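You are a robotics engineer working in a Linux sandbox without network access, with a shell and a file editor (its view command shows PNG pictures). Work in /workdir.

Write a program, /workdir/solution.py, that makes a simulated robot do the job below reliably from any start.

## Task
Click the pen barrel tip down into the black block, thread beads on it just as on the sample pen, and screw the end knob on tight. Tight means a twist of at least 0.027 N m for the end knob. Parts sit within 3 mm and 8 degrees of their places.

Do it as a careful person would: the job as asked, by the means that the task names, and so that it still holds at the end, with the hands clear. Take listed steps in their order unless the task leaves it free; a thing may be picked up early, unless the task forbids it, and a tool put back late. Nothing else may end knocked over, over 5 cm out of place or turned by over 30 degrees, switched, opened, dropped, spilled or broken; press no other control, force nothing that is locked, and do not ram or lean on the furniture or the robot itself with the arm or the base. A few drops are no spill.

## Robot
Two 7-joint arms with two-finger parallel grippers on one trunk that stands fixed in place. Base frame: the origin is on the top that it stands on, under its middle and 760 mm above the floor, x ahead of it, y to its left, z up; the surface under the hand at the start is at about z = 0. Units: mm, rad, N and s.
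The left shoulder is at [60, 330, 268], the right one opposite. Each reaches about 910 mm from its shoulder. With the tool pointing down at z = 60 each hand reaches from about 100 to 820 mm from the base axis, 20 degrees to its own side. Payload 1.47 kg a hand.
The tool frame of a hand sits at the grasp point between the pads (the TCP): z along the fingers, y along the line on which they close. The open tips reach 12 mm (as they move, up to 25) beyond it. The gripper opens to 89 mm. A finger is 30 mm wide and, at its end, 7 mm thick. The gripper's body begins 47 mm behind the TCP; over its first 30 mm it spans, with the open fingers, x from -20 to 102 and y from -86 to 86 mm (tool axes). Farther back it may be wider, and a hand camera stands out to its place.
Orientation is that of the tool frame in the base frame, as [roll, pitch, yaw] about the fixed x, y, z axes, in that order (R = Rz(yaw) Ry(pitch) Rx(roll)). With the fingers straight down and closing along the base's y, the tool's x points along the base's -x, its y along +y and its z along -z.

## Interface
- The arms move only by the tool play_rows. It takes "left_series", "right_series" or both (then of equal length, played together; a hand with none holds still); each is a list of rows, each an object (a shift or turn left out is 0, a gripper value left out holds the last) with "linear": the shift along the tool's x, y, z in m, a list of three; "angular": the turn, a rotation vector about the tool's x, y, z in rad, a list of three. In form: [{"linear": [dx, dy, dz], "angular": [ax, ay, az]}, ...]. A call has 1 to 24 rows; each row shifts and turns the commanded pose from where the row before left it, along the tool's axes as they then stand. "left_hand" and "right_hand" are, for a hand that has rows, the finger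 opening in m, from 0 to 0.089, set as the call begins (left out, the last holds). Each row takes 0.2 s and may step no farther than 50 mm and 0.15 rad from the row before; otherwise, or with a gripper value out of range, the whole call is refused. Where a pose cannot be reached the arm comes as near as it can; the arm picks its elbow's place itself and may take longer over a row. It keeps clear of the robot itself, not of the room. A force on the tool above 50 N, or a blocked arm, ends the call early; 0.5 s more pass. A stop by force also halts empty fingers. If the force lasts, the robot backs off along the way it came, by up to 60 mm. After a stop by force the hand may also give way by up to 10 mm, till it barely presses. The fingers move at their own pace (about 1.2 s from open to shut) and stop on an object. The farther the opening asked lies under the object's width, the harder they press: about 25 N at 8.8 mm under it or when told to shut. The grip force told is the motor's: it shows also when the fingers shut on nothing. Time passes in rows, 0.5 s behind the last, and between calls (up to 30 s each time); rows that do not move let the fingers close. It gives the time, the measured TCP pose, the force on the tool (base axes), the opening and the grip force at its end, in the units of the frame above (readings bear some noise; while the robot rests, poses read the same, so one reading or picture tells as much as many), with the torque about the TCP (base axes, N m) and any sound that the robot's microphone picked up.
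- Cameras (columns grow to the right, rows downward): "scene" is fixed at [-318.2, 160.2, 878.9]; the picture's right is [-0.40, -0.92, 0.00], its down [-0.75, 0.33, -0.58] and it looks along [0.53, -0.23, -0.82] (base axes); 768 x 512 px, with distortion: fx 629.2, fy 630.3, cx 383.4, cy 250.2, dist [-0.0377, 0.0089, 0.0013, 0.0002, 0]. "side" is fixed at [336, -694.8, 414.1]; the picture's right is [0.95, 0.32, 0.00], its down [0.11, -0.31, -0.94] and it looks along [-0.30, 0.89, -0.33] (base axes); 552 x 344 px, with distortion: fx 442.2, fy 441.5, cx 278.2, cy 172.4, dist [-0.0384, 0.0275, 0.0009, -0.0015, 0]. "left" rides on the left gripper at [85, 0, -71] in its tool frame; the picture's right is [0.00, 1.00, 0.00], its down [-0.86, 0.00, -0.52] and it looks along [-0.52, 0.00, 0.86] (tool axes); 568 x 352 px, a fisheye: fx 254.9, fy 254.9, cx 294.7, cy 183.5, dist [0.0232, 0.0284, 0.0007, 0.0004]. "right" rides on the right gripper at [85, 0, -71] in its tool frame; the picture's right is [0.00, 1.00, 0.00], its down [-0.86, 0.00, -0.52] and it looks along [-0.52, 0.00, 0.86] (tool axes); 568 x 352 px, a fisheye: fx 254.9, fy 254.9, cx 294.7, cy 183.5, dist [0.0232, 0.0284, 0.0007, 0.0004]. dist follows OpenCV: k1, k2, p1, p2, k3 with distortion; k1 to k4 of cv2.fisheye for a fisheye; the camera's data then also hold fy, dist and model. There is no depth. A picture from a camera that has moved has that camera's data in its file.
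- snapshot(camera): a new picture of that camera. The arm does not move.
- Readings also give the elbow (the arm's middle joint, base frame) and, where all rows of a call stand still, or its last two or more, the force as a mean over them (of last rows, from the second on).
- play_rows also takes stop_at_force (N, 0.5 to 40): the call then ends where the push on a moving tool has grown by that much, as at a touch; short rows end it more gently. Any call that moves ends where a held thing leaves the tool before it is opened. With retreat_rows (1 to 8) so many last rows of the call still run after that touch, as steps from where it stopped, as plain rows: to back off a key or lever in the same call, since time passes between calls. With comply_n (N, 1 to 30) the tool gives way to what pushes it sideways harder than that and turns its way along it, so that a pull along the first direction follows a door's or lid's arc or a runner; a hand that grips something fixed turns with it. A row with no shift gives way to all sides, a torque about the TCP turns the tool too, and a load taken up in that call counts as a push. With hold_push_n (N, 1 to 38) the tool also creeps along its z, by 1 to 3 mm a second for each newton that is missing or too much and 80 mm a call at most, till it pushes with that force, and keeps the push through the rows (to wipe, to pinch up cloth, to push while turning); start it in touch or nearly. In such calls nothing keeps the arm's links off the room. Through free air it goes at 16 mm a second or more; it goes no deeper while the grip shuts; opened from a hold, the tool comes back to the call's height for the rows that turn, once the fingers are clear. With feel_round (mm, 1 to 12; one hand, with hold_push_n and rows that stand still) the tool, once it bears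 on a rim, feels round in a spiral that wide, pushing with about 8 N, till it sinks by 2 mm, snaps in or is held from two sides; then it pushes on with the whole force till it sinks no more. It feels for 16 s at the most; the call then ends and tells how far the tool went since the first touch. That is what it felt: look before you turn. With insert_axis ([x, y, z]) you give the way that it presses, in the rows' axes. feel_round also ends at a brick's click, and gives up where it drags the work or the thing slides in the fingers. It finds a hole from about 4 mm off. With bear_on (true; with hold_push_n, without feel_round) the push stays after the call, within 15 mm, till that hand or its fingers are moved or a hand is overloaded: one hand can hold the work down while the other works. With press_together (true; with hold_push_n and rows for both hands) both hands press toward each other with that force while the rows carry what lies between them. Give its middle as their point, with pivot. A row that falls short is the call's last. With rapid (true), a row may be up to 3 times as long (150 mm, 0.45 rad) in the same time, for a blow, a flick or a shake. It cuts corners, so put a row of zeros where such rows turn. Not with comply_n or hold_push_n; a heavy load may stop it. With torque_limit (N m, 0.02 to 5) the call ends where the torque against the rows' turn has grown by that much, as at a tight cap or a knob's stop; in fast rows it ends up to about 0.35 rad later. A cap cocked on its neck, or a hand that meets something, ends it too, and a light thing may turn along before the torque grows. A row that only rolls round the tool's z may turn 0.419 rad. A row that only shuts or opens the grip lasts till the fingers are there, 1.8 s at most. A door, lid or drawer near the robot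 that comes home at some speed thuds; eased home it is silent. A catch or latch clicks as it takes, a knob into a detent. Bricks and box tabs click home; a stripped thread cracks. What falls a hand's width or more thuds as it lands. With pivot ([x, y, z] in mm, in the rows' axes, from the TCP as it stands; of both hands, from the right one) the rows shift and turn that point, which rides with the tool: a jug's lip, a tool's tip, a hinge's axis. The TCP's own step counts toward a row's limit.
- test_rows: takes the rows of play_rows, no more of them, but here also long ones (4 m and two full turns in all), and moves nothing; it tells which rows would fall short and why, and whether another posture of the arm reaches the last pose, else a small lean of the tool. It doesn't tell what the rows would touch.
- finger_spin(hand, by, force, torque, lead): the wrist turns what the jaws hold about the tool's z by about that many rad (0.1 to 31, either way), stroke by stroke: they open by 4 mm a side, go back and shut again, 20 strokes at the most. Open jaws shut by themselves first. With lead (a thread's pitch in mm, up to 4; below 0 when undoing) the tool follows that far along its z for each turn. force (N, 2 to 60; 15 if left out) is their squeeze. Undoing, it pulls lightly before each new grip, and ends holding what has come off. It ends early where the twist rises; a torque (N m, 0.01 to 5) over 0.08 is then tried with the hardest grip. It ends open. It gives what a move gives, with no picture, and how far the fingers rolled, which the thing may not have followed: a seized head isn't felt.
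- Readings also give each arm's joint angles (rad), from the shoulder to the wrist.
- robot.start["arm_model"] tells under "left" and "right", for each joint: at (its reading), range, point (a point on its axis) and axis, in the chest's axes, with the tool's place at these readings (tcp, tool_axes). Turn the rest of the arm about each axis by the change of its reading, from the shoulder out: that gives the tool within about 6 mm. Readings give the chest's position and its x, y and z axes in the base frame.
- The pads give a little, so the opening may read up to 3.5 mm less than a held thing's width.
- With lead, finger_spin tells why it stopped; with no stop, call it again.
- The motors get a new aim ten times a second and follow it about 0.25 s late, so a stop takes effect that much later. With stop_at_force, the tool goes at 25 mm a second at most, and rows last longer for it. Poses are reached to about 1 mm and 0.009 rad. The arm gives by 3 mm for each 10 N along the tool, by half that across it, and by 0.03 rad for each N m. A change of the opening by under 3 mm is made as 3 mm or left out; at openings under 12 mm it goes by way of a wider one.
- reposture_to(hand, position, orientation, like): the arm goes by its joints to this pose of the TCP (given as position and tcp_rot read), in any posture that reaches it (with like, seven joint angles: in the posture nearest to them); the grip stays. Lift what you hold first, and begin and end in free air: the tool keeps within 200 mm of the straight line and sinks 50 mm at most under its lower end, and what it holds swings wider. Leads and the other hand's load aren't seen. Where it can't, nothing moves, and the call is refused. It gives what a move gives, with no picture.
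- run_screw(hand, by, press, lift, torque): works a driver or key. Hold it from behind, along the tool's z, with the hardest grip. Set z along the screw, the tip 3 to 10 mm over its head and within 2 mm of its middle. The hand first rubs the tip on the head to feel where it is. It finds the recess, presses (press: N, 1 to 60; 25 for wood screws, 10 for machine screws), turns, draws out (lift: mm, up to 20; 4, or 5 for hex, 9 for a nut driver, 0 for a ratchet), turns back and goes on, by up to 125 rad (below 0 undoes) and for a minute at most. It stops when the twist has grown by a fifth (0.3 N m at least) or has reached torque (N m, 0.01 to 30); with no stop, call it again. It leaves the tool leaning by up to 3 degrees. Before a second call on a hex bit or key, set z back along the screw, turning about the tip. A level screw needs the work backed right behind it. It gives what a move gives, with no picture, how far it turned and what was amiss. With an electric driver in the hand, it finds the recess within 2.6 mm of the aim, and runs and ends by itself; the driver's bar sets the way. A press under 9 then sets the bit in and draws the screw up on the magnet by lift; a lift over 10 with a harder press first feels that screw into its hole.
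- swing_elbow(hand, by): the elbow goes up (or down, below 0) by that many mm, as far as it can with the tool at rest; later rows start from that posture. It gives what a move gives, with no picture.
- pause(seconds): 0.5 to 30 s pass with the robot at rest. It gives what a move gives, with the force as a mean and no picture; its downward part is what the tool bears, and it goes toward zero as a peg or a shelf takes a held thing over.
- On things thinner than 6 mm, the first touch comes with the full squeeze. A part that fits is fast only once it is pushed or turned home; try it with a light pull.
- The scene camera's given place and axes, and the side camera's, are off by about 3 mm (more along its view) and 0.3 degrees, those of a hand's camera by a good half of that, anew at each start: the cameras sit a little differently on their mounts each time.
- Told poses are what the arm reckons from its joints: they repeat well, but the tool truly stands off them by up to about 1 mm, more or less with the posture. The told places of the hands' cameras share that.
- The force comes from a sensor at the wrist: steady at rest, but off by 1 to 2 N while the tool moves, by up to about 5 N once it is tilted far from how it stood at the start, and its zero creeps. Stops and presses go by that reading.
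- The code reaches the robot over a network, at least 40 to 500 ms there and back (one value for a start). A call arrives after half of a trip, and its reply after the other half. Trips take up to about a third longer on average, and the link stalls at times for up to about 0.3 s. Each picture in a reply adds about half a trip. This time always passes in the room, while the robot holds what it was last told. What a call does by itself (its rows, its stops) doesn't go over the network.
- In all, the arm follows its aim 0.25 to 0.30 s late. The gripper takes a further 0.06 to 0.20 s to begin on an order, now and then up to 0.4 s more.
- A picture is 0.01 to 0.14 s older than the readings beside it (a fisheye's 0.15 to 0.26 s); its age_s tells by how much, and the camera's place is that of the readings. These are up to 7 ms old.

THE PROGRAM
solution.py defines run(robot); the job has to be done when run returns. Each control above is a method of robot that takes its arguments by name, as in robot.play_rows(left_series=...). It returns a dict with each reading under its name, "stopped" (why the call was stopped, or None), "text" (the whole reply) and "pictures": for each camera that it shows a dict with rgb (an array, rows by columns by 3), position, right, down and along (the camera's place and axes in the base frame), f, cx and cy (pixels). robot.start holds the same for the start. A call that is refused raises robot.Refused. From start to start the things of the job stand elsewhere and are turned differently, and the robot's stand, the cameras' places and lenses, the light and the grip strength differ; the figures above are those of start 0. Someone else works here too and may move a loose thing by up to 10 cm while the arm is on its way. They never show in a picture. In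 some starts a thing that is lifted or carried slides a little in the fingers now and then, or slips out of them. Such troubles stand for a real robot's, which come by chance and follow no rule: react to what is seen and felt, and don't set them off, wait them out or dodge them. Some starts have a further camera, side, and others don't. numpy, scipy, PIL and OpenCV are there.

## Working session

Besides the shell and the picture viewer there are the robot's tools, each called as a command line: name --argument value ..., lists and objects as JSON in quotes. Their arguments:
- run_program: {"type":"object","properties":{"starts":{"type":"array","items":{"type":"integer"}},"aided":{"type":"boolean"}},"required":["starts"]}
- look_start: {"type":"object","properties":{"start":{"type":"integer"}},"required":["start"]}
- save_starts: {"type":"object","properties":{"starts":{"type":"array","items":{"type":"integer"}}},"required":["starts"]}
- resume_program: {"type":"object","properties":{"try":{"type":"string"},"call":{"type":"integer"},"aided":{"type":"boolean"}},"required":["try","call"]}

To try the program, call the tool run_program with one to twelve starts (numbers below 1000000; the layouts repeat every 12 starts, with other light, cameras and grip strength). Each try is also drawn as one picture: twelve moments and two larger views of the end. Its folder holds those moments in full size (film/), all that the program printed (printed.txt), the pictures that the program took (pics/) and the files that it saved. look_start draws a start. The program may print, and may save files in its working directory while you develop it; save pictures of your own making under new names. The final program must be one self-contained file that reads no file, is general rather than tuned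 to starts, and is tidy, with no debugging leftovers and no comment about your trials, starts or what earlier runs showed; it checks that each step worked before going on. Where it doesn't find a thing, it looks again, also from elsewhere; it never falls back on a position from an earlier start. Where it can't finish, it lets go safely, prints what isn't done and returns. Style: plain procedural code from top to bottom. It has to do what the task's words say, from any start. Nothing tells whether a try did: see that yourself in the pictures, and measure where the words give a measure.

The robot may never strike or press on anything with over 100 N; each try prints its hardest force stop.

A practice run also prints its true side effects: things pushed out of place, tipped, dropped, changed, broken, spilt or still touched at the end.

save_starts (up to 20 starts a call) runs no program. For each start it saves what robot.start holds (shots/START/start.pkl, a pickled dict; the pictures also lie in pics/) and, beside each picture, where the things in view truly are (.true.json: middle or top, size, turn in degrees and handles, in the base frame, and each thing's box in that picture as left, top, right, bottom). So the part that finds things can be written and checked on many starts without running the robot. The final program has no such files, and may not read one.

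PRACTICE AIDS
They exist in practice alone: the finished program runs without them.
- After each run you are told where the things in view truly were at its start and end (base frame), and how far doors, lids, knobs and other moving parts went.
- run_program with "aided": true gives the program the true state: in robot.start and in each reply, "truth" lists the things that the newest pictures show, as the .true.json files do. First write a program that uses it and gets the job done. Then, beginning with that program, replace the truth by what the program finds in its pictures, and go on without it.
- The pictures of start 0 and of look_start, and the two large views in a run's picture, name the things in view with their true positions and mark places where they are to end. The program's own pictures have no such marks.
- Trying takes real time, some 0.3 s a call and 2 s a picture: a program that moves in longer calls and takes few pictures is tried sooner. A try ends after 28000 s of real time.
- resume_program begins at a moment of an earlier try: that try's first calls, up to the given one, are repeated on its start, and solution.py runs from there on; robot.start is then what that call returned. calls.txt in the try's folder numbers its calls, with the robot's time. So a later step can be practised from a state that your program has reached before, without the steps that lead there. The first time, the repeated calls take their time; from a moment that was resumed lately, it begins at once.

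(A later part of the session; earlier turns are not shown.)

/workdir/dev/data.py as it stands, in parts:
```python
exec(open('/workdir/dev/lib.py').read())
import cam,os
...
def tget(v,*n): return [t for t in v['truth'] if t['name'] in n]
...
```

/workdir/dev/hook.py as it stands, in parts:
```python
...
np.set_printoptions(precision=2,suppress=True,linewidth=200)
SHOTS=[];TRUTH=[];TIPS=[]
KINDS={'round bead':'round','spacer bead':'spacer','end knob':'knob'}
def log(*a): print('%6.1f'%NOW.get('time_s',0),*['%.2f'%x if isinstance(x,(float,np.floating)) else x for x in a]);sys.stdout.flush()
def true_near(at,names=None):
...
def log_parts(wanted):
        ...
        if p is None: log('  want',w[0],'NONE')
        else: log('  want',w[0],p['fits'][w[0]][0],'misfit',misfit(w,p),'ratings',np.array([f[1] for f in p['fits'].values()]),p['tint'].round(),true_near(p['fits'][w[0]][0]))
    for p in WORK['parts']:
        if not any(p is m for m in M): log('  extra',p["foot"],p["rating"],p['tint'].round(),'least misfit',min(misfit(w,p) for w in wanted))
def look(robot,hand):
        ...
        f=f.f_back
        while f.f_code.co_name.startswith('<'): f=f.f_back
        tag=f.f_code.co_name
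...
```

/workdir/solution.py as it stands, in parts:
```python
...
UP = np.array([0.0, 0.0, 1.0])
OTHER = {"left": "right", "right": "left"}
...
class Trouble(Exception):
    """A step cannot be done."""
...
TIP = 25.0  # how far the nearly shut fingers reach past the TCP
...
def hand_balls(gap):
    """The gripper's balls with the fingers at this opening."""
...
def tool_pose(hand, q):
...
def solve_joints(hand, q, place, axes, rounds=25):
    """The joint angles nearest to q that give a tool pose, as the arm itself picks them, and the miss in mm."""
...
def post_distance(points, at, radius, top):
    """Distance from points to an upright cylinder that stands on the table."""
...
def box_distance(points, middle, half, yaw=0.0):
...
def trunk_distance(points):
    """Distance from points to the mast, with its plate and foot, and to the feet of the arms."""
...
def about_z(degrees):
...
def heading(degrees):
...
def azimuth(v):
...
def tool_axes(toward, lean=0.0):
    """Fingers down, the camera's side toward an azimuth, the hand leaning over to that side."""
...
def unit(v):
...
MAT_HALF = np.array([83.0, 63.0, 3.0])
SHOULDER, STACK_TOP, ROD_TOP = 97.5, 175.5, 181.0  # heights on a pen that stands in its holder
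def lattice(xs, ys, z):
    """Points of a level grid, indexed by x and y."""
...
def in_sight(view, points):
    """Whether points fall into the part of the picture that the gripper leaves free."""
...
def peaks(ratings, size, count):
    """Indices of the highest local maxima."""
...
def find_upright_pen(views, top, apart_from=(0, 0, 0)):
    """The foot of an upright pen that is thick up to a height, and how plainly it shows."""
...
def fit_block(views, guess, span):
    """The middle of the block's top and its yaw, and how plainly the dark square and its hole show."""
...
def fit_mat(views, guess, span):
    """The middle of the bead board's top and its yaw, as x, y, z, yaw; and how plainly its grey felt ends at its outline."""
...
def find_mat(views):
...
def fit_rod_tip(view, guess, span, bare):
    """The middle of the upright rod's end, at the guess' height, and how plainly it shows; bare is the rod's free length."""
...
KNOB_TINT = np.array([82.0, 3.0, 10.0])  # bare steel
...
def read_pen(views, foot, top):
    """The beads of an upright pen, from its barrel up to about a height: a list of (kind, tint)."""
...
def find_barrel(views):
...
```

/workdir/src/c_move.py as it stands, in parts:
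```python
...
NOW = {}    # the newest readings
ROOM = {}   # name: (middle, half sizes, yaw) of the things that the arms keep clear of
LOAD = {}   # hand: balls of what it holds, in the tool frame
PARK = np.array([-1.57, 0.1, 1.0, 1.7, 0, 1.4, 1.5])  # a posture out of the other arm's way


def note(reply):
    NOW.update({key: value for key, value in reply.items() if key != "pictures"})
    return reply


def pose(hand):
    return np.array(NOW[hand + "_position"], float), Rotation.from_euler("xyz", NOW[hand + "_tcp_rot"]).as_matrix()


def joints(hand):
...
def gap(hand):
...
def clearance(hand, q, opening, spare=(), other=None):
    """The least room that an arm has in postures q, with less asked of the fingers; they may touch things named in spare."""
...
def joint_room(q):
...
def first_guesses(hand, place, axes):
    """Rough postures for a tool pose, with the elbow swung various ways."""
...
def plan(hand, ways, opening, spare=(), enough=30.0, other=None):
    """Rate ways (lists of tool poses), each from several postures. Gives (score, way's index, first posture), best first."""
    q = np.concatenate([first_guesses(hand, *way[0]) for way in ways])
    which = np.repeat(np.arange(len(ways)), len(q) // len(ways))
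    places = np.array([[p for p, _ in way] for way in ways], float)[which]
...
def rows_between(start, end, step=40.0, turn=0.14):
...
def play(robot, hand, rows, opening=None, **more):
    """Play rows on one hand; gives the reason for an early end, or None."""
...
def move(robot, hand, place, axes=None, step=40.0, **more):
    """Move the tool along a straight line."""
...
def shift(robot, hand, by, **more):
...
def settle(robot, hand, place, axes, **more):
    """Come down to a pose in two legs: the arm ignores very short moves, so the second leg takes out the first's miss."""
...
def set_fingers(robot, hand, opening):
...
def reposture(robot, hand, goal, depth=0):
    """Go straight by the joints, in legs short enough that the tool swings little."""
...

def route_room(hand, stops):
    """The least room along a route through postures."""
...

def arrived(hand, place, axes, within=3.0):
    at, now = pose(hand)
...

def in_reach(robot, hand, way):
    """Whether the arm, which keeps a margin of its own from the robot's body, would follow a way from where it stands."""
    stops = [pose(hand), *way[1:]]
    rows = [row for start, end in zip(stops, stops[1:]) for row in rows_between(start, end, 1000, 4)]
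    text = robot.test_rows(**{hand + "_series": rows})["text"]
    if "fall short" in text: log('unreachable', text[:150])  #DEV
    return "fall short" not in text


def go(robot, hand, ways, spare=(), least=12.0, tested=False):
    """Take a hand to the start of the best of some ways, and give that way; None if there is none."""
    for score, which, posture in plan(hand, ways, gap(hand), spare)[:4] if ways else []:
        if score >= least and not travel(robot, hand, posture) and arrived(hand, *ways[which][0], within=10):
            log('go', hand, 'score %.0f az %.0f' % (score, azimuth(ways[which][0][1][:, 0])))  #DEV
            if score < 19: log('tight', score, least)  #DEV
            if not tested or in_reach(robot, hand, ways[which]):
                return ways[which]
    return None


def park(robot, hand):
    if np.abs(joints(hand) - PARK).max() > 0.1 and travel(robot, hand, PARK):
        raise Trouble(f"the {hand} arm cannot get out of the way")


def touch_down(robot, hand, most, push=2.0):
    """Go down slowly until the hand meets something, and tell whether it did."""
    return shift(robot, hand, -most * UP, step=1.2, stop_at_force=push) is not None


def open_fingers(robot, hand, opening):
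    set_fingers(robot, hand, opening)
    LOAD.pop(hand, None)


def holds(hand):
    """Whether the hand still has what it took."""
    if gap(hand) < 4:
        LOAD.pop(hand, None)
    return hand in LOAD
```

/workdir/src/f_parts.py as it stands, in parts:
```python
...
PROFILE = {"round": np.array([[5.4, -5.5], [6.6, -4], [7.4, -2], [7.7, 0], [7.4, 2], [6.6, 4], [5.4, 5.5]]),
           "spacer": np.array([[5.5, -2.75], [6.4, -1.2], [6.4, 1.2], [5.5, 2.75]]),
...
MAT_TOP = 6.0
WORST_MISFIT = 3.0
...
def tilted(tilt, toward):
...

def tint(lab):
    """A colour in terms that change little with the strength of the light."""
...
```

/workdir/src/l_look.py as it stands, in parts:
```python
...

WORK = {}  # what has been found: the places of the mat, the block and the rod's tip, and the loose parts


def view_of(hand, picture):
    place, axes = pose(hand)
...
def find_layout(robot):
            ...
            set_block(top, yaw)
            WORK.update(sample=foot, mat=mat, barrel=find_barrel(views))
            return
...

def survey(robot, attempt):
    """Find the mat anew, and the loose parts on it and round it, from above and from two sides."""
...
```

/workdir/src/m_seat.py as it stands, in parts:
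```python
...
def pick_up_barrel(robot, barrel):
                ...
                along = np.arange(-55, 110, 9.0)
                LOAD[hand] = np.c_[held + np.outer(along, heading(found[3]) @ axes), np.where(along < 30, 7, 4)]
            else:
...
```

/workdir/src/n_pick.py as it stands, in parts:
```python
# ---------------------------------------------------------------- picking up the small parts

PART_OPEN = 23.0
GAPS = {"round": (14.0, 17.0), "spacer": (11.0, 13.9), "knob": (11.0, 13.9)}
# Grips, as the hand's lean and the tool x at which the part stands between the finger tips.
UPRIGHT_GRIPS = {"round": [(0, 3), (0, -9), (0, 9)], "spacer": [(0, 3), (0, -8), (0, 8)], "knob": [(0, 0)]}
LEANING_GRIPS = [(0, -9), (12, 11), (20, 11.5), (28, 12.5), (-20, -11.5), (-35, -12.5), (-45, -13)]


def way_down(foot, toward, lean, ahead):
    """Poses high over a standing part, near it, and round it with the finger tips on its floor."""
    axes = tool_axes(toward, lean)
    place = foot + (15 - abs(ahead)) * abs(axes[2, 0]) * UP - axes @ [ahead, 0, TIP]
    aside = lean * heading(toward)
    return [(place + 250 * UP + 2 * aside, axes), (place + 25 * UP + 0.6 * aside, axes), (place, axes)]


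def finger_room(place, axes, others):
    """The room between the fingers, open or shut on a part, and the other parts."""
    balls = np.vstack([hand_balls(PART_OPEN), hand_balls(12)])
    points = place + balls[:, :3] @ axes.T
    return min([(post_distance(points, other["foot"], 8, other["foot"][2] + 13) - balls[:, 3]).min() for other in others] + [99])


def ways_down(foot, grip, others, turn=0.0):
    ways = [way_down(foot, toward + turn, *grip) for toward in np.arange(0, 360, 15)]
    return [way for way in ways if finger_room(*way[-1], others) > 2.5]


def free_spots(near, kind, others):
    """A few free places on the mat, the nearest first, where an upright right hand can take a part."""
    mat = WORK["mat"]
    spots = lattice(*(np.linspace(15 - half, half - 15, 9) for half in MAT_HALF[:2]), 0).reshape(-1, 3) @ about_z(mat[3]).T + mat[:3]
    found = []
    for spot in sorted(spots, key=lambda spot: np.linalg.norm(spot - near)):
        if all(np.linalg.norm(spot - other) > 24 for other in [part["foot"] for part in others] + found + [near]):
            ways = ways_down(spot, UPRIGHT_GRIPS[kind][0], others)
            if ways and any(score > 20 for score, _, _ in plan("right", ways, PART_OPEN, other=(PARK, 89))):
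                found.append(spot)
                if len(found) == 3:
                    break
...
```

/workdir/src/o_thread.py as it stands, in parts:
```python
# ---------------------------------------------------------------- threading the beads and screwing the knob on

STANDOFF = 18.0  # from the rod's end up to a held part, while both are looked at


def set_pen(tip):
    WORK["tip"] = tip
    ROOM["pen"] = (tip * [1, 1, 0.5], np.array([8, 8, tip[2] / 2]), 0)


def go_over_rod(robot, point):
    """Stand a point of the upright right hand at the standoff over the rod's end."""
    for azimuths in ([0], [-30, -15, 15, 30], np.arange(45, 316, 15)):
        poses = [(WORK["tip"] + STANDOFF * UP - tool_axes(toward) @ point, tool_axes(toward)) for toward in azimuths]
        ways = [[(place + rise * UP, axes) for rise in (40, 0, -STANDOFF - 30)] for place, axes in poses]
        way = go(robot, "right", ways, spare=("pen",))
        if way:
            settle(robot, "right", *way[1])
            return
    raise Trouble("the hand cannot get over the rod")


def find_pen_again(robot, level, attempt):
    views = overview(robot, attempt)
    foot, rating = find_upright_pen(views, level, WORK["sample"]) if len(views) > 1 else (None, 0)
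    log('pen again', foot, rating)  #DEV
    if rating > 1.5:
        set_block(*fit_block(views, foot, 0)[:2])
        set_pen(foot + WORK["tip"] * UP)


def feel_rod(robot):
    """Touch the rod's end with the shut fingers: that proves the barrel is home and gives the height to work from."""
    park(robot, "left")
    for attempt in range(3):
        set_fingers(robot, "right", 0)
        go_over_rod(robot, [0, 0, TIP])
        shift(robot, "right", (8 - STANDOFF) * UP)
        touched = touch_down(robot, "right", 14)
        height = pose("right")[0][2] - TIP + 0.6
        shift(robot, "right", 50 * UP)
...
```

```bash
cd /workdir && python3 - <<'E'
p='src/c_move.py';s=open(p).read()
s=s.replace('''LOAD = {}   # hand: balls of what it holds, in the tool frame
''','''LOAD = {}   # hand: balls of what it holds, in the tool frame
TAKEN = {}  # hand: the way down by which it took what it holds
SLIPS = []  # the places where a thing left a hand by itself
''')
s=s.replace('''    NOW.update({key: value for key, value in reply.items() if key != "pictures"})
    return reply
''','''    NOW.update({key: value for key, value in reply.items() if key != "pictures"})
    for hand in list(LOAD):
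        if gap(hand) < 3 or "left the tool" in (reply.get("stopped") or ""):
            del LOAD[hand]
            SLIPS.append(pose(hand)[0] * [1, 1, 0])
            log('SLIP', pose(hand)[0], reply.get("stopped"))  #DEV
    return reply
''')
old=s[s.index("def route_room"):s.index("def arrived")]
new='''def leg_room(hand, start, end, lowest):
    """Postures along a straight leg by the joints, and the room in each; the tool is to stay about as high as lowest."""
    q = np.linspace(start, end, int(np.abs(end - start).max() / 0.07) + 2)
    return q, np.min([clearance(hand, q, gap(hand)), 30 + tool_pose(hand, q)[0][:, 2] - lowest, 500 * joint_room(q)], 0)


def detour(hand, start, goal, wanted, lowest):
    """A route through random postures, grown from both its ends till they meet and then cut short; or None."""
    chance = np.random.default_rng(0)
    trees = [[[start]], [[goal]]]
    for k in range(400):
        target = (start + goal) / 2 + chance.normal(0, 0.3 + k / 400, 7)
        for routes in (trees[k % 2], trees[1 - k % 2]):
            route = min(routes, key=lambda route: np.linalg.norm(route[-1] - target))
            q, room = leg_room(hand, route[-1], target, lowest)
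            free = np.cumprod(room[1:] >= wanted).sum()
            target = q[free]
            routes.append(route + [target])
        if free == len(q) - 1:
            stops, route = trees[0][-1][1:] + trees[1][-1][-2::-1], [start]
            while stops:
                clear = [i for i, stop in enumerate(stops) if leg_room(hand, route[-1], stop, lowest)[1].min() >= wanted]
                route.append(stops[max(clear, default=0)])
                stops = stops[max(clear, default=0) + 1:]
            return route
    return None


def travel(robot, hand, goal):
    """Take the arm to a posture, by a detour if the direct way is not clear. Gives the reason for an early end, or None."""
    start, goal = joints(hand), np.asarray(goal, float)
    between = np.linspace(start, goal, 4)
    places, axes = tool_pose(hand, between)
    lowest = min(places[0, 2], places[-1, 2], 200)
    wanted = min(24, leg_room(hand, start, goal, lowest)[1][[0, -1]].min() - 1)
    line = np.linspace(places[0], places[-1], 4)[1:3]
    route, most = None, -np.inf
    for out in (None, [0, 0, 0], [0, 0, 60], [70, 0, 40], [140, 0, 60], [70, 0, 130], [220, 0, 100]):
        stops = [start, *(solve_joints(hand, between[1:3], line + out, axes[1:3])[0] if out else []), goal]
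        room = min(leg_room(hand, *leg, lowest)[1].min() for leg in zip(stops, stops[1:]))
        if room > most:
            route, most = stops, room
        if room >= wanted:
            break
    if most < min(wanted, 14):
        route = detour(hand, start, goal, min(wanted, 14), lowest) or detour(hand, start, goal, min(wanted, 7), lowest)
        log('detour', hand, most, wanted, route and len(route))  #DEV
    if not route:
        return "no way"
    for stop in route[1:]:
        stopped = reposture(robot, hand, stop)
        if stopped:
            log('travel stopped', stopped)  #DEV
            return stopped
    return None


'''
s=s.replace(old,new)
old=s[s.index("def in_reach"):s.index("def park")]
new='''def in_reach(robot, hand, way):
    """Whether the arm, which keeps a margin of its own from the robot's body, would follow a way from where it stands."""
    stops = [pose(hand), *way[1:]]
    rows = [row for start, end in zip(stops, stops[1:]) for row in rows_between(start, end)]
    text = robot.test_rows(**{hand + "_series": rows})["text"]
    if "fall short" in text: log('unreachable', text[:150])  #DEV
    return "fall short" not in text


def go(robot, hand, ways, spare=(), least=12.0, tested=False):
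    """Take a hand to the start of the best of some ways, and give that way; None if there is none."""
    failed, barred = 0, []
    for score, which, posture in plan(hand, ways, gap(hand), spare):
        if score < least or failed == 4:
            break
        if which in barred:
            continue
        if not travel(robot, hand, posture) and arrived(hand, *ways[which][0], within=10):
            log('go', hand, 'score %.0f az %.0f' % (score, azimuth(ways[which][0][1][:, 0])))  #DEV
            if score < 17: log('tight', score, least)  #DEV
            if not tested or in_reach(robot, hand, ways[which]):
                return ways[which]
            barred.append(which)
        failed += 1
    return None


'''
s=s.replace(old,new)
s=s.replace('''    q = np.concatenate([first_guesses(hand, *way[0]) for way in ways])
''','''    if not ways:
        return []
    q = np.concatenate([first_guesses(hand, *way[0]) for way in ways])
''')
old=s[s.index("def open_fingers"):]
new='''def open_fingers(robot, hand, opening):
    LOAD.pop(hand, None)
    set_fingers(robot, hand, opening)


def holds(hand):
    return hand in LOAD


'''
s=s.replace(old,new)
open(p,'w').write(s)

p='src/f_parts.py';s=open(p).read()
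s=s.replace('''def tint(lab):''','''def tint(lab):''')
open(p,'w').write(s)

open('src/k_loose.py','w').write('''# ---------------------------------------------------------------- seeing the loose parts

WORK = {}  # what has been found: the sample, the mat, the block, the barrel, the rod's tip and the loose parts
TUMBLED = [tilted(tilt, toward) for tilt in (50, 90, 130) for toward in range(0, 360, 30)] + [-UP]  # axes of fallen parts


def solids():
    """The boxes that a loose part may lie on or beside."""
    return [(WORK["mat"][:3] - MAT_HALF * UP, MAT_HALF, WORK["mat"][3]), *ROOM.values()]


def floor_under(points):
    """The height of the table, the mat, the block or the stand under points."""
    level = points * [1, 1, 0]
    return np.max([(box_distance(level + middle * UP, middle, half, yaw) < 0) * 2 * half[2]
                   for middle, half, yaw in solids() if half[2] < 40], 0)


def solid_distance(points):
    return np.min([trunk_distance(points)] + [box_distance(points, *box) for box in ROOM.values()], 0)


def unhidden(view, points):
    """Whether a view shows the points of a grid, with nothing known standing in front of them."""
    coarse = points[::4, ::4, None]
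    free = solid_distance(coarse + unit(view["eye"] - coarse) * np.arange(6, 190, 12)[:, None]).min(-1) > 0
    return in_sight(view, points) & np.kron(free, np.ones((4, 4), bool))[:points.shape[0], :points.shape[1]]


def examine(views, foot, span, axes=()):
    """A loose part near a foot: its middle, rating and axis as each kind, upright or along one of some axes; and its tint."""
    fits = {}
    for kind in PROFILE:
        tried = [(*fit_part(views, kind, foot + rest_height(kind, axis) * UP, span, axis), axis)
                 for axis in (UP, *axes) if kind == "knob" or axis[2] > -0.1]
        fits[kind] = max(tried, key=lambda fit: fit[1] + 0.25 * (fit[2][2] == 1))
    middle, rating, _ = max(fits.values(), key=lambda fit: fit[1])
    return {"fits": fits, "foot": np.array([*middle[:2], foot[2]]), "rating": rating, "tint": part_tint(views, middle)}


def count_near(foot, feet):
    return sum(np.linalg.norm(foot - other) < 5 for other in feet)


def find_parts(views, middle, half=140):
    """The loose parts within half of a place, in x and y. Those that were not there from the start may have tumbled."""
    ratings = 0
    for height in (3, 7):
        points = lattice(middle[0] + np.arange(-half, half), middle[1] + np.arange(-half, half), height)
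        points[..., 2] += floor_under(points)
        sights = [unhidden(view, points) for view in views]
        total = sum(roundness(view, points) * sight for view, sight in zip(views, sights))
        ratings = np.maximum(ratings, total / np.maximum(sum(sights), 1.5))
    ratings *= solid_distance(points) > 4
    parts = []
    for i in peaks(ratings, 13, 22):
        seeing, foot = [view for view, sight in zip(views, sights) if sight[i]], points[i] - 7 * UP
        if seeing and ratings[i] > 0.45:
            part = examine(seeing, foot, 3)
            if part["rating"] < 2 and "standing" in WORK and not count_near(part["foot"], WORK["standing"]):
                part = examine(seeing, foot, 3, TUMBLED)
            parts.append(part)
    return [part for part in parts if part["rating"] > (0.55 if part["foot"][2] == MAT_TOP else 0.85)]


def misfit(wanted, part):
    """How badly a part matches a wanted (kind, tint)."""
    kind, colour = wanted
    rating = part["fits"][kind][1]
    return np.linalg.norm(colour - part["tint"]) / 20 + 1.5 * (part["rating"] - rating) + 2 * max(1.4 - rating, 0)


def doubt(part):
    """What speaks against a part because nothing could be taken from its place before."""
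    misses = count_near(part["foot"], WORK["misses"])
    return 0.5 * (min(misses, 2) if part["foot"][2] == MAT_TOP else misses)


def match(wanted, parts):
    """For each wanted (kind, tint) the part that is to be it, or None."""
    costs = np.full((len(wanted), len(parts) + len(wanted)), WORST_MISFIT)
    costs[:, :len(parts)] = [[misfit(one, part) + doubt(part) for part in parts] for one in wanted]
    return [parts[k] if k < len(parts) else None for k in linear_sum_assignment(costs)[1]]


''')

p='src/l_look.py';s=open(p).read()
s=s.replace('''WORK = {}  # what has been found: the places of the mat, the block and the rod's tip, and the loose parts


def view_of''','''def view_of''')
s=s.replace("WORK.update(sample=foot, mat=mat, barrel=find_barrel(views))","WORK.update(sample=foot, mat=mat, barrel=find_barrel(views), misses=[])")
old=s[s.index("def survey"):]
new='''def views_round(robot, middle, attempt):
    """Views of a place from above and from two sides."""
    turn = 40 * attempt
    views = view_from(robot, "right", middle, 240, np.arange(0, 360, 30) + turn / 4, 0)
    for azimuths in (np.arange(-150, -59, 30), np.arange(-30, 91, 30)):
        views += view_from(robot, "right", middle, 240, azimuths + turn, 20)
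    return views


def all_on_mat(wanted, parts):
    return all(part and part["foot"][2] == MAT_TOP and misfit(one, part) + doubt(part) < 2
               for one, part in zip(wanted, match(wanted, parts)))


def survey(robot, wanted, attempt):
    """Find the mat anew, and the loose parts. If it lacks some, also look where things slipped, and later farther round."""
    parts, views = [], views_round(robot, WORK["mat"][:3], attempt)
    if views:
        mat, rating = max(fit_mat(views, WORK["mat"], [8, 8, 0, 5]), find_mat(views), key=lambda fit: fit[1])
        log('mat', mat, rating)  #DEV
        if rating > 2.4:
            WORK["mat"] = mat
        parts = find_parts(views, WORK["mat"])
    places = SLIPS[:-3:-1]
    if attempt > 1:
        places.append((places + [WORK["mat"][:3]])[0] + 130 * heading(137 * attempt))
    for place in places:
        views = [] if all_on_mat(wanted, parts) else views_round(robot, place, attempt)
        parts += find_parts(views, place) if views else []
    WORK["parts"] = []
    for part in sorted(parts, key=lambda part: -part["rating"]):
        if all(np.linalg.norm((part["foot"] - other["foot"])[:2]) > 9 for other in WORK["parts"]):
            WORK["parts"].append(part)
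    log_parts(wanted)  #DEV


def read_sample(robot):
    """The parts to put on, as (kind, tint) from the barrel up, once the mat is seen to hold them all."""
    for attempt in range(4):
        views = side_views(robot, WORK["sample"], attempt)
        if not views:
            continue
        wanted = read_pen(views, WORK["sample"], STACK_TOP) + [("knob", KNOB_TINT)]
        log('sample', ' '.join('%s%d,%d,%d' % (k[0], *t) for k, t in wanted))  #DEV
        survey(robot, wanted, attempt)
        found = [part for part in match(wanted, WORK["parts"]) if part]
        if all_on_mat(wanted, found) or len(found) > len(wanted) - attempt:
            WORK["standing"] = [part["foot"] for part in WORK["parts"]]
            WORK["misses"] = 2 * [part["foot"] for part in WORK["parts"] if not any(part is one for one in found)]
            return wanted
    raise Trouble("the loose parts do not match the sample")


'''
s=s.replace(old,new)
open(p,'w').write(s)

p='src/m_seat.py';s=open(p).read()
s=s.replace('''                LOAD[hand] = np.c_[''','''                TAKEN[hand] = [(place + rise * UP, axes) for rise in (240, 25, 0)]
                LOAD[hand] = np.c_[''')
open(p,'w').write(s)

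open('src/n_pick.py','w').write('''# ---------------------------------------------------------------- picking up the small parts

PART_OPEN = 23.0
GAPS = {"round": (14.0, 17.0), "spacer": (10.5, 13.9), "knob": (10.5, 13.9)}
AROUND = np.arange(0, 360, 15)
# Grips, as the hand's lean and the tool x at which the part stands between the finger tips.
UPRIGHT_GRIPS = {"round": [(0, 3), (0, -9), (0, 9)], "spacer": [(0, 3), (0, -8), (0, 8)], "knob": [(0, 0)]}
LEANING_GRIPS = [(0, -9), (12, 11), (20, 11.5), (28, 12.5), (0, 11), (-20, -11.5), (-35, -12.5), (-45, -13)]
LEANS = (-55, 28)  # as far as the hand can lean with its finger tips on the mat


def way_down(foot, toward, lean, ahead):
    """Poses high over a standing part, near it, and round it with the finger tips on its floor."""
    axes = tool_axes(toward, lean)
    place = foot + (15 * abs(axes[2, 0]) + ahead * axes[2, 0]) * UP - axes @ [ahead, 0, TIP]
    aside = lean * heading(toward)
    return [(place + 250 * UP + 2 * aside, axes), (place + 25 * UP + 0.6 * aside, axes), (place, axes)]


def fingers_fit(place, axes, floor, others):
    """Whether the fingers, open or shut on a part, keep clear of the other parts and of what rises from the floor."""
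    balls = np.vstack([hand_balls(PART_OPEN), hand_balls(12)])
    points = place + balls[:, :3] @ axes.T
    room = [post_distance(points, other["foot"], 10.5, other["foot"][2] + 15) for other in others]
    room += [box_distance(points, *box) - 0.5 for box in solids() if 2 * box[1][2] > floor + 3]
    return (np.array(room) > balls[:, 3]).all()


def ways_down(foot, grip, others, azimuths=AROUND):
    ways = [way_down(foot, toward, *grip) for toward in azimuths]
    return [way for way in ways if fingers_fit(*way[-1], foot[2], others)]


def underfoot(foot):
    """The things that the finger tips have to touch at a foot."""
    return ("block", "stand") if foot[2] > MAT_TOP else ()


def best_score(hand, ways, spare=()):
    """The room on the best of some ways once the other arm is parked."""
    return max((score for score, _, _ in plan(hand, ways, PART_OPEN, spare, other=(PARK, 89))), default=-np.inf)


def free_spots(kind, others):
    """A few places on the mat, the roomiest first, where an upright right hand can take a part."""
    mat = WORK["mat"]
    spots = lattice(*(np.linspace(15 - half, half - 15, 11) for half in MAT_HALF[:2]), 0).reshape(-1, 3)
    room = (MAT_HALF[:2] - np.abs(spots[:, :2])).min(1) + 10
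    spots = spots @ about_z(mat[3]).T + mat[:3]
    room = np.min([room] + [np.linalg.norm(spots - part["foot"], axis=1) for part in WORK["parts"]], 0)
    found = []
    for k in np.argsort(-room):
        if room[k] > 22 and len(found) < 4 and all(np.linalg.norm(spots[k] - spot) > 20 for spot in found):
            if best_score("right", ways_down(spots[k], UPRIGHT_GRIPS[kind][0], others)) > 20:
                found.append(spots[k])
    return found


def foot_of(part, kind):
    return np.array([*part["fits"][kind][0][:2], part["foot"][2]])


def lower_to_floor(robot, hand, place, axes):
    """Lower the finger tips till they touch, then keep them just clear. Gives the floor's height against place, or None."""
    if settle(robot, hand, place + 5 * UP, axes, stop_at_force=8) or not touch_down(robot, hand, 10):
        log('no floor', pose(hand)[0] - place, NOW["stopped"])  #DEV
        return None
    floor = pose(hand)[0][2] - place[2]
    shift(robot, hand, 3 * UP)
    shift(robot, hand, -2 * UP)
    return floor


def grip_part(robot, hand, way, wanted, part, gaps):
    """From the start of a way down, look at a part again, take it and come back up. Gives where it is held, or None."""
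    kind, held = wanted[0], None
    foot, axis = foot_of(part, kind), part["fits"][kind][2]
    move(robot, hand, *way[1])
    seen = examine([look(robot, hand)], foot, 5, [axis])
    rating = seen["fits"][kind][1]
    log('near', kind, foot_of(seen, kind) - foot, np.array([f[1] for f in seen['fits'].values()]), seen['tint'].round(), 'misfit', misfit(wanted, seen), true_near(seen["fits"][kind][0]))  #DEV
    if arrived(hand, *way[1]) and (rating > 0.65 and misfit(wanted, seen) < WORST_MISFIT + 0.5 or doubt(part)):
        offset = (foot_of(seen, kind) - foot) * (rating > 0.95)
        place, axes = way[2][0] + offset, way[2][1]
        floor = lower_to_floor(robot, hand, place, axes)
        if floor is not None and floor < 3:
            set_fingers(robot, hand, 0)
            WORK["standing"] = [other for other in WORK["standing"] if not count_near(other, [foot])]
            log('grip', gap(hand), 'floor', floor)  #DEV
            if gaps[0] < gap(hand) < gaps[1]:
                held = (foot + offset + (floor + HALF[kind]) * UP - pose(hand)[0]) @ axes * [1, 0, 1]
                LOAD[hand], TAKEN[hand] = np.array([[*held, HALF[kind]]]), way
            else:
                open_fingers(robot, hand, PART_OPEN)
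        move(robot, hand, way[1][0] + offset, axes)
    move(robot, hand, *way[0])
    if held is None:
        WORK["misses"].append(foot)
    return held if holds(hand) else None


def set_down(robot, hand, way):
    """From the start of a way down, put what is held on the floor at its end, and go back up."""
    move(robot, hand, *way[1])
    lower_to_floor(robot, hand, *way[2])
    open_fingers(robot, hand, PART_OPEN)
    move(robot, hand, *way[1])
    move(robot, hand, *way[0])


def put_back(robot, hand):
    """Put what a hand holds down where it came from, or else where the hand is."""
    way = go(robot, hand, [TAKEN[hand]], ("block", "stand"), least=-2)
    if way:
        set_down(robot, hand, way)
    else:
        high = pose(hand)[0]
        shift(robot, hand, -high * UP, step=5, stop_at_force=4)
        open_fingers(robot, hand, PART_OPEN)
        move(robot, hand, high)


def handlings(kind, axis):
    """Ways to move a part: azimuths and a grip to take it, and a lean to put it down. Those that right it come first."""
    righting = []
    for end in (axis, -axis) if kind != "knob" and axis[2] < 0.1 else (axis,):
        tilt = np.degrees(np.arccos(end[2]))
        azimuths = azimuth(end) + np.array([0, -15, 15]) if tilt < 170 else AROUND
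        for lean, ahead in LEANING_GRIPS:
            for side, turned in ((0, max(lean - tilt, LEANS[0])), (180, min(lean + tilt, LEANS[1]))):
                if abs(turned - lean) > 45:
                    righting.append((azimuths + side, (lean, ahead), turned))
    righting.sort(key=lambda handling: -abs(handling[2] - handling[1][0]))
    return righting + [(AROUND, grip, grip[0]) for grip in LEANING_GRIPS]


def bring_out(robot, wanted, part, others):
    """Move a part that has tumbled, or that an upright right hand cannot get at, to a free place on the mat."""
    kind = wanted[0]
    foot, spots = foot_of(part, kind), free_spots(kind, others)
    for least, hand in ((17, "right"), (17, "left"), (9, "right"), (9, "left")):
        for azimuths, grip, lean in handlings(kind, part["fits"][kind][2]):
            picks = ways_down(foot, grip, others, azimuths)
            if best_score(hand, picks, underfoot(foot)) < least:
                continue
            puts = [way for spot in spots for way in ways_down(spot, (lean, grip[1]), others)]
            if best_score(hand, puts) < 18:
                continue
            log('bring out', hand, grip, 'put lean', lean, foot, part["fits"][kind][2])  #DEV
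            park(robot, OTHER[hand])
            open_fingers(robot, hand, PART_OPEN)
            way = go(robot, hand, picks, underfoot(foot), least - 4, tested=True)
            if way:
                if grip_part(robot, hand, way, wanted, part, (3, 17)) is not None:
                    way = go(robot, hand, puts, tested=True)
                    if way and holds(hand):
                        log('put', way[2][0] + way[2][1] @ [grip[1], 0, TIP])  #DEV
                        set_down(robot, hand, way)
                    elif holds(hand):
                        put_back(robot, hand)
                return
    WORK["misses"].append(foot)


def upright_way(robot, kind, part, others):
    """Bring the upright right hand high over a standing part. Gives its way down, or None."""
    foot = foot_of(part, kind)
    for least in (17, 13, 9) if part["fits"][kind][2][2] == 1 else ():
        for grip in UPRIGHT_GRIPS[kind]:
            way = go(robot, "right", ways_down(foot, grip, others), underfoot(foot), least, tested=True)
            if way:
                return way
    return None


def fetch(robot, still_wanted):
    """Take the first of the parts that are still wanted in an upright right hand and lift it. Gives where it is held."""
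    wanted = still_wanted[0]
    kind = wanted[0]
    for attempt in range(14):
        park(robot, "left")
        open_fingers(robot, "right", PART_OPEN)
        if attempt or not WORK["parts"]:
            survey(robot, still_wanted, attempt)
        chosen = match(still_wanted, WORK["parts"])
        part = chosen[0]
        if part is None:
            continue
        rest = [other for other in WORK["parts"] if other is not part]
        others = [other for other in rest if other["rating"] > 1.5 or any(other is one for one in chosen)]
        log('fetch', kind, foot_of(part, kind), part["fits"][kind][1:], 'attempt', attempt)  #DEV
        way = upright_way(robot, kind, part, others)
        if not way:
            bring_out(robot, wanted, part, others)
            continue
        held = grip_part(robot, "right", way, wanted, part, GAPS[kind])
        if held is not None:
            WORK["parts"] = rest
            return held
    raise Trouble(f"the next part ({kind}) cannot be found or taken")


''')

open('src/o_thread.py','w').write('''# ---------------------------------------------------------------- threading the beads and screwing the knob on

STANDOFF = 18.0  # from the rod's end up to a held part, while both are looked at
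NUDGES = [np.zeros(3)] * 2 + [2 * heading(toward) for toward in (0, 180, 120, 300, 240, 60)]
PITCH = 0.5
TWIST = 0.04  # N m, safely over what counts as tight


def set_pen(tip):
    WORK["tip"] = tip
    ROOM["pen"] = (tip * [1, 1, 0.5], np.array([8, 8, tip[2] / 2]), 0)


def stack_top(stack):
    """The height up to which the beads of these kinds fill the rod."""
    return SHOULDER + sum(2 * HALF[kind] for kind in stack)


def on_rod(height):
    """The point of the rod at a height."""
    return WORK["tip"] - (ROD_TOP - height) * UP


def go_over_rod(robot, point, lean=0.0, depth=30.0):
    """Stand a point of the right hand at the standoff over the rod's end, with room to go down to a depth."""
    for azimuths in ([0], [-30, -15, 15, 30], np.arange(45, 316, 15)):
        turned = [tool_axes(toward, lean) for toward in azimuths]
        ways = [[(WORK["tip"] + rise * UP - axes @ point, axes) for rise in (STANDOFF + 40, STANDOFF, -depth)] for axes in turned]
        way = go(robot, "right", ways, spare=("pen",), least=12 if lean == 0 else 0)
        if way:
            settle(robot, "right", *way[1])
            return
    raise Trouble("the hand cannot get over the rod")


def find_pen_again(robot, stack, attempt):
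    views = overview(robot, attempt)
    foot, rating = find_upright_pen(views, stack_top(stack), WORK["sample"]) if len(views) > 1 else (None, 0)
    log('pen again', foot, rating)  #DEV
    if rating > 1.5:
        set_block(*fit_block(views, foot, 0)[:2])
        set_pen(foot + WORK["tip"] * UP)


def feel_rod(robot):
    """Touch the rod's end with the shut fingers: that proves the barrel is home and gives the height to work from."""
    park(robot, "left")
    for attempt in range(3):
        set_fingers(robot, "right", 0)
        go_over_rod(robot, [0, 0, TIP])
        shift(robot, "right", (8 - STANDOFF) * UP)
        touched = touch_down(robot, "right", 14)
        height = pose("right")[0][2] - TIP + 0.6
        shift(robot, "right", 50 * UP)
        log('rod', touched, height)  #DEV
        if touched and abs(height - ROD_TOP) < 4:
            set_pen(WORK["tip"] * [1, 1, 0] + height * UP)
            return
        find_pen_again(robot, [], attempt)
    raise Trouble("the barrel does not stand home in the block")


def fit_top_bead(view, stack, span):
    return fit_part([view], stack[-1], on_rod(stack_top(stack) - HALF[stack[-1]]), span)


def find_rod(view, stack, span):
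    """The rod's end, by itself or, where little of it is bare, by the top bead; None if it is not within span."""
    bare = ROD_TOP - stack_top(stack)
    tip, rating = fit_rod_tip(view, WORK["tip"], span, bare) if bare > 10 else fit_top_bead(view, stack, span)
    log('rod seen', (tip - WORK["tip"])[:2], rating)  #DEV
    return np.array([*tip[:2], WORK["tip"][2]]) if rating > 1.4 else None


def bring_to_rod(robot, kind, held, stack, nudge):
    """Bring the held part to just over the rod's end, seeing both in one picture, and renew held. Tells whether it is there."""
    for attempt in range(4):
        go_over_rod(robot, held + [0, 0, HALF[kind]])
        if not holds("right"):
            return False
        view = look(robot, "right")
        place, axes = pose("right")
        middle, rating = fit_part([view], kind, place + axes @ held, [7, 1.2], plane=axes.T[:2])
        log('aim', kind, (middle - place) @ axes, rating, true_near(middle))  #DEV
        tip = find_rod(view, stack, 4 + 2 * attempt)
        if tip is not None:
            set_pen(tip)
            held[:] = (middle - place) @ axes
            shift(robot, "right", tip + (HALF[kind] + 2.5) * UP - middle + nudge)
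            return holds("right")
        shift(robot, "right", 40 * UP)
        find_pen_again(robot, stack, attempt)
    raise Trouble("the rod is not to be seen")


def bead_is_on(robot, kind, stack):
    """Whether a further bead lies on the stack: by a look from over the rod and, in doubt, by feeling for it."""
    view = look(robot, "right")
    gain = fit_top_bead(view, stack + [kind], 1.2)[1] - (fit_top_bead(view, stack, 1.2)[1] if stack else 1.15)
    log('on?', kind, gain)  #DEV
    if gain > 0.3 and not FORCE_FEEL:  #DEV
        return True  #DEV
    if gain > 0.3 and FINAL:
        return True
    high, point = pose("right")[0][2] + 20, np.array([-11, 0, TIP])
    between = ROD_TOP - stack_top(stack) - HALF[kind]
    set_fingers(robot, "right", 7.5)
    go_over_rod(robot, point, 15, between)
    shift(robot, "right", -(STANDOFF + between - 1) * UP, step=3, stop_at_force=3)
    felt = NOW["stopped"] is not None
    log('felt', felt, (pose("right")[0] + pose("right")[1] @ point)[2] - on_rod(stack_top(stack))[2], 'of', 2 * HALF[kind])  #DEV
    shift(robot, "right", (high - pose("right")[0][2]) * UP)
    return felt


def thread_bead(robot, kind, held, stack):
    """Slide the held bead onto the rod and let it go. Tells whether it is on."""
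    deepest = min(30, ROD_TOP - stack_top(stack) - 1.5)
    for nudge in NUDGES:
        if bring_to_rod(robot, kind, held, stack, nudge):
            mouth = pose("right")[0] - 2.5 * UP
            if not touch_down(robot, "right", 2.5 + 8, 6):
                move(robot, "right", mouth - deepest * UP, step=4, stop_at_force=6)
            log('thread', kind, 'depth', mouth[2] - pose("right")[0][2], 'of', deepest, gap("right"))  #DEV
            if pose("right")[0][2] < mouth[2] - 6:
                open_fingers(robot, "right", PART_OPEN)
            move(robot, "right", mouth + 42 * UP)
        if not holds("right"):
            on = bead_is_on(robot, kind, stack)
            if not on and not SLIPS:
                SLIPS.append(on_rod(0) * [1, 1, 0])
            return on
    put_back(robot, "right")
    return False


def start_knob(robot, held, stack):
    """Press the held knob on the rod's end and turn it, till a light pull shows that the thread has taken it."""
    for nudge in NUDGES:
        if not bring_to_rod(robot, "knob", held, stack, nudge):
            return False
        touch_down(robot, "right", 8, 3)
        for _ in range(2):
            play(robot, "right", [{"angular": [0, 0, 0.3]}] * 4, hold_push_n=3, pivot=[held[0], held[1], 0])
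            stopped = shift(robot, "right", 5 * UP, step=1, stop_at_force=5)
            log('knob pull', stopped)  #DEV
            if stopped and holds("right"):
                return True
            touch_down(robot, "right", 8, 3)
        shift(robot, "right", 45 * UP)
    return False


def screw_knob(robot, held, stack):
    """Screw the held knob on until the twist twice in a row shows it tight. Tells whether the thread took it."""
    if not start_knob(robot, held, stack):
        if holds("right"):
            put_back(robot, "right")
        return False
    place, rolled, tight = np.array([*WORK["tip"][:2], pose("right")[0][2]]), 0.0, 0
    open_fingers(robot, "right", WIDTH["knob"] + 8)
    for _ in range(14):
        settle(robot, "right", place - min(PITCH * rolled / (2 * np.pi), 3.5) * UP, tool_axes(azimuth(pose("right")[1][:, 0])))
        reply = note(robot.finger_spin(hand="right", by=6, lead=PITCH, torque=TWIST, force=15))
        log('spin', reply["fingers rolled"], reply["stopped"], pose("right")[0] - place, NOW["right_moment"], reply.get("heard"))  #DEV
        rolled += reply["fingers rolled"]
        tight = tight + 1 if "twist" in (reply["stopped"] or "") and (not tight or reply["fingers rolled"] < 1) else 0
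        if tight == 2:
            break
    shift(robot, "right", 50 * UP)
    look(robot, "right"); log('knob end', rolled, true_near(WORK["tip"] + 2 * UP))  #DEV
    if tight < 2:
        raise Trouble("the knob does not come tight")
    return True


# ---------------------------------------------------------------- the job

def put_on(robot, still_wanted, stack):
    """Put the next part on the pen, anew if it gets lost or will not go on."""
    kind = still_wanted[0][0]
    for _ in range(5):
        held = fetch(robot, still_wanted)
        if screw_knob(robot, held, stack) if kind == "knob" else thread_bead(robot, kind, held, stack):
            return
        WORK["parts"] = []
    raise Trouble(f"the next part ({kind}) does not go onto the rod")


def run(robot):
    note(robot.start)
    for hand in OTHER:
        view_of(hand, robot.start["pictures"][hand])
    to_do = ["seating the barrel", "threading the beads", "screwing the knob on tight"]
    try:
        find_layout(robot)
        wanted = read_sample(robot)
        seat_barrel(robot)
        feel_rod(robot)
        SLIPS.clear()
        to_do.pop(0)
        kinds = [kind for kind, _ in wanted]
        for k in range(len(wanted) - 1):
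            put_on(robot, wanted[k:], kinds[:k])
        to_do.pop(0)
        put_on(robot, wanted[-1:], kinds[:-1])
        print(f"Done: the barrel is seated, {len(wanted) - 1} beads are threaded and the knob is tight.")
    except (Trouble, robot.Refused) as trouble:
        print(f"Not done: {', '.join(to_do)}. Reason: {trouble}.")
        for hand in list(LOAD):
            put_back(robot, hand)
    for hand in OTHER:
        travel(robot, hand, PARK)
''')
p='src/o_thread.py';s=open(p).read()
s=s.replace('''    if gain > 0.3 and not FORCE_FEEL:  #DEV
        return True  #DEV
    if gain > 0.3 and FINAL:
        return True
''','''    gain -= 9 * FORCE_FEEL  #DEV
    if gain > 0.3:
        return True
''')
open(p,'w').write(s)
p='dev/hook.py';s=open(p).read()
s=s.replace("SHOTS=[];TRUTH=[];TIPS=[]","SHOTS=[];TRUTH=[];FORCE_FEEL=False")
s=s.replace("p['tint'].round(),'least misfit'","p['tint'].round(),'least misfit'")
s=s.replace("'misfit',misfit(w,p),'ratings'","'axis',p['fits'][w[0]][2].round(1),'misfit',misfit(w,p),'ratings'")
s=s.replace("while f.f_code.co_name.startswith('<'): f=f.f_back","while f.f_code.co_name.startswith('<') or f.f_code.co_name=='views_round': f=f.f_back")
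open(p,'w').write(s)
p='dev/lib.py';s=open(p).read()
if 'def log(' not in s: s+="\ndef log(*a): print(*a)\n"
open(p,'w').write(s)
E
./mk.sh dev/hook.py; python3 -m pyflakes solution.py 2>/dev/null | head; grep -n "part_signs\|floor_under\|finger_room\|route_room" src/*.py | head
cat > v/t.py <<'E'
exec(open('/workdir/dev/data.py').read())
K={'round bead':'round','spacer bead':'spacer','end knob':'knob'}
for run in ('029_start140','029_start141','029_start142','029_start145'):
    V=views(run,lambda t:t=='wide');w=V[0]['work'];ROOM.clear()
    WORK.update(mat=w['mat'],misses=[],standing=[]);set_block(*w['block']);set_pen(w['tip'])
    foot=np.array([202,140,0.]);ROOM["sample"] = (foot + 95 * UP, np.array([8, 8, 95]), 0);ROOM["stand"] = (foot + 24 * UP, np.array([32, 32, 24]), 0)
    T={}
    for v in V:
        for t in tget(v,*K): T[tuple(t['centre'])]=t
    t0=time.time();P=find_parts(V[:3],[120,110])+find_parts(V[3:6],[130,-10]);print(run,len(V),len(P),'%.0fs'%(time.time()-t0))
    used=set()
    for c,t in T.items():
        if c[2]>100: continue
        kind=K[t['name']];N=[i for i,p in enumerate(P) if np.linalg.norm((p['foot']-c)[:2])<8];used|=set(N)
        if not N: print('  MISSED',kind,c,t['tilt']);continue
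        p=max((P[i] for i in N),key=lambda p:p['rating']);f=p['fits'][kind]
        print('  ',kind,c,t['tilt'],'->%d'%np.degrees(np.arccos(f[2][2])),(f[0]-c).round(1),np.array([g[1] for g in p['fits'].values()]),p['tint'].round())
    print('   false',[(*p['foot'].round().astype(int).tolist(),round(float(p['rating']),1)) for i,p in enumerate(P) if i not in used])
E
python3 v/t.py
```

```text
src/k_loose.py:12:def floor_under(points):
src/k_loose.py:50:        points[..., 2] += floor_under(points)
029_start140 8 28 39s
   spacer (66.0, 73.0, 6.0) 127 ->50 [-1.8 -1.1 -0. ] [2.01 1.86 1.63] [80. 23. 71.]
   round (8.0, 74.0, 13.0) 90 ->0 [-2.3 -0.5 -1.5] [1.98 1.81 1.69] [84. 41. 64.]
   spacer (125.0, 25.0, 54.0) 90 ->90 [-0.8 -1.   0.4] [1.33 1.61 1.36] [77.  4. 12.]
  MISSED round (41.0, 6.0, 51.0) 0
   spacer (107.0, 113.0, 5.0) 45 ->0 [-2.  -0.6 -2.2] [1.11 1.24 1.1 ] [83. 10. 36.]
   round (67.0, 113.0, 12.0) 0 ->0 [ 0.  -1.5 -0.5] [2.99 2.92 1.98] [84. 49. 17.]
   round (53.0, 132.0, 12.0) 0 ->0 [ 0.3 -2.  -0.5] [3.01 1.87 2.14] [ 76.  51. -39.]
   knob (139.0, 24.0, 54.0) 88 ->90 [-0.2 -1.1  0.3] [2.04 1.67 1.92] [84.  2. 14.]
   false [(174, 16, 48, 2.5), (152, -24, 48, 2.3), (81, 236, 6, 1.7), (82, -28, 0, 1.5), (98, 91, 6, 1.1), (99, -6, 48, 1.0), (-13, 84, 6, 1.5), (161, 4, 48, 2.4), (46, -97, 0, 1.5), (33, -97, 0, 2.0), (44, -84, 0, 1.2), (251, 130, 0, 1.6), (125, 39, 48, 1.7), (164, 6, 48, 1.2)]
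029_start141 8 31 42s
   spacer (37.0, 160.0, 9.0) 0 ->0 [ 0.3 -0.6 -0.2] [1.63 2.82 1.45] [86.  2. 51.]
   round (142.0, 121.0, 7.0) 127 ->0 [ 0.3  0.5 -1.5] [1.23 1.6  1.37] [81. 45. 71.]
   spacer (78.0, 26.0, 3.0) 0 ->0 [-0.8  0.9 -0.2] [1.78 3.05 1.83] [90.  2. 10.]
   round (131.0, 46.0, 6.0) 0 ->0 [-0.4 -1.5 -0.5] [1.95 1.75 1.61] [67.  8. 20.]
   spacer (103.0, 147.0, 9.0) 0 ->0 [-0.8 -1.8 -0.2] [0.84 1.25 0.91] [83.  3. 15.]
   round (81.0, 99.0, 12.0) 0 ->0 [-0.8 -1.1 -0.5] [2.28 2.13 2.07] [86. 46. 15.]
   round (162.0, 15.0, 54.0) 0 ->0 [-0.4 -0.1 -0.5] [2.09 1.57 1.63] [ 74.  52. -40.]
   knob (145.0, 88.0, 8.0) 129 ->130 [-0.  -0.  -0.5] [0.9  0.98 1.23] [80. 12. 35.]
   false [(-12, 212, 6, 1.3), (196, 19, 48, 2.4), (22, 73, 6, 1.0), (186, -20, 48, 2.0), (87, 250, 6, 1.1), (230, 110, 48, 1.6), (250, 131, 0, 1.6), (33, -142, 0, 1.0), (72, -94, 0, 1.0), (126, -109, 0, 1.7), (227, 116, 48, 0.9), (130, 94, 6, 0.8), (134, -27, 48, 1.1), (62, -99, 0, 1.0), (24, 70, 6, 1.4), (96, 83, 6, 0.8), (134, -112, 0, 1.3)]
029_start142 8 22 42s
  MISSED round (370.0, 624.0, 6.0) 180
   spacer (86.0, 13.0, 3.0) 180 ->0 [ 1.7  0.2 -0.2] [1.19 1.57 1.04] [77.  6. 15.]
   round (121.0, 2.0, 54.0) 0 ->0 [ 1.2  0.6 -0.5] [1.07 1.09 1.18] [65.  5. 11.]
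   spacer (68.0, 100.0, 9.0) 0 ->0 [ 1.   0.2 -0.2] [1.21 1.59 1.18] [83.  3.  8.]
   round (75.0, 73.0, 6.0) 180 ->0 [ 0.1  0.3 -0.5] [2.21 1.7  1.9 ] [84. 46. 10.]
   spacer (122.0, 128.0, 3.0) 0 ->0 [-0.3 -1.4 -0.2] [1.51 1.71 1.03] [76. 21. 71.]
   round (89.0, 106.0, 12.0) 0 ->0 [ 0.1  0.3 -0.5] [2.34 1.9  2.06] [ 76.  58. -52.]
   knob (123.0, 83.0, 6.0) 88 ->0 [-2.5  0.6  0.5] [0.77 1.27 1.04] [81.  6. 17.]
   false [(1, 81, 6, 1.0), (108, 102, 6, 0.8), (118, -125, 0, 0.9), (114, -107, 0, 0.9), (19, 56, 0, 1.2), (51, -134, 0, 1.0), (103, 95, 6, 1.4), (45, -142, 0, 0.9)]
029_start145 8 35 52s
   spacer (80.0, 90.0, 9.0) 0 ->0 [ 0.   0.  -0.2] [1.95 3.26 1.9 ] [80.  7. 62.]
   round (134.0, 134.0, 14.0) 90 ->90 [ 0.1 -0.9 -0.3] [2.69 1.8  1.96] [82. 38. 66.]
  MISSED spacer (166.0, 42.0, 6.0) 90
   round (111.0, 66.0, 7.0) 90 ->90 [0.6 0.6 0.7] [1.8 1.3 1.9] [67.  3. 11.]
   spacer (131.0, 146.0, 9.0) 0 ->0 [-0.1 -0.1 -0.2] [0.63 1.44 0.81] [81.  0.  6.]
   round (87.0, 113.0, 12.0) 180 ->0 [ 0.1 -0.5 -0.5] [2.83 1.78 1.98] [84. 43.  4.]
   round (163.0, 151.0, 6.0) 180 ->0 [-0.3 -0.8 -0.5] [2.51 1.59 1.96] [ 74.  52. -51.]
   knob (120.0, 139.0, 13.0) 0 ->0 [ 0.5 -0.2 -0.5] [0.61 0.53 1.01] [82.  1.  9.]
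   false [(128, -8, 48, 1.0), (75, -7, 48, 1.2), (33, 226, 6, 1.5), (113, -11, 48, 1.4), (89, -5, 48, 1.0), (137, 233, 6, 1.4), (36, 84, 6, 1.0), (156, 164, 0, 1.0), (142, 87, 6, 0.6), (97, -123, 0, 1.2), (95, -106, 0, 1.3), (147, 78, 6, 1.0), (134, 43, 48, 1.4), (21, -116, 0, 1.5), (140, 127, 6, 1.4), (83, -119, 0, 1.1), (36, 76, 6, 1.7), (2, 64, 0, 1.7), (133, 69, 0, 1.2), (144, 66, 0, 1.6), (38, 64, 0, 2.3), (30, -103, 0, 1.1), (162, 123, 0, 1.3), (28, 49, 0, 1.4), (33, -120, 0, 1.4)]
```

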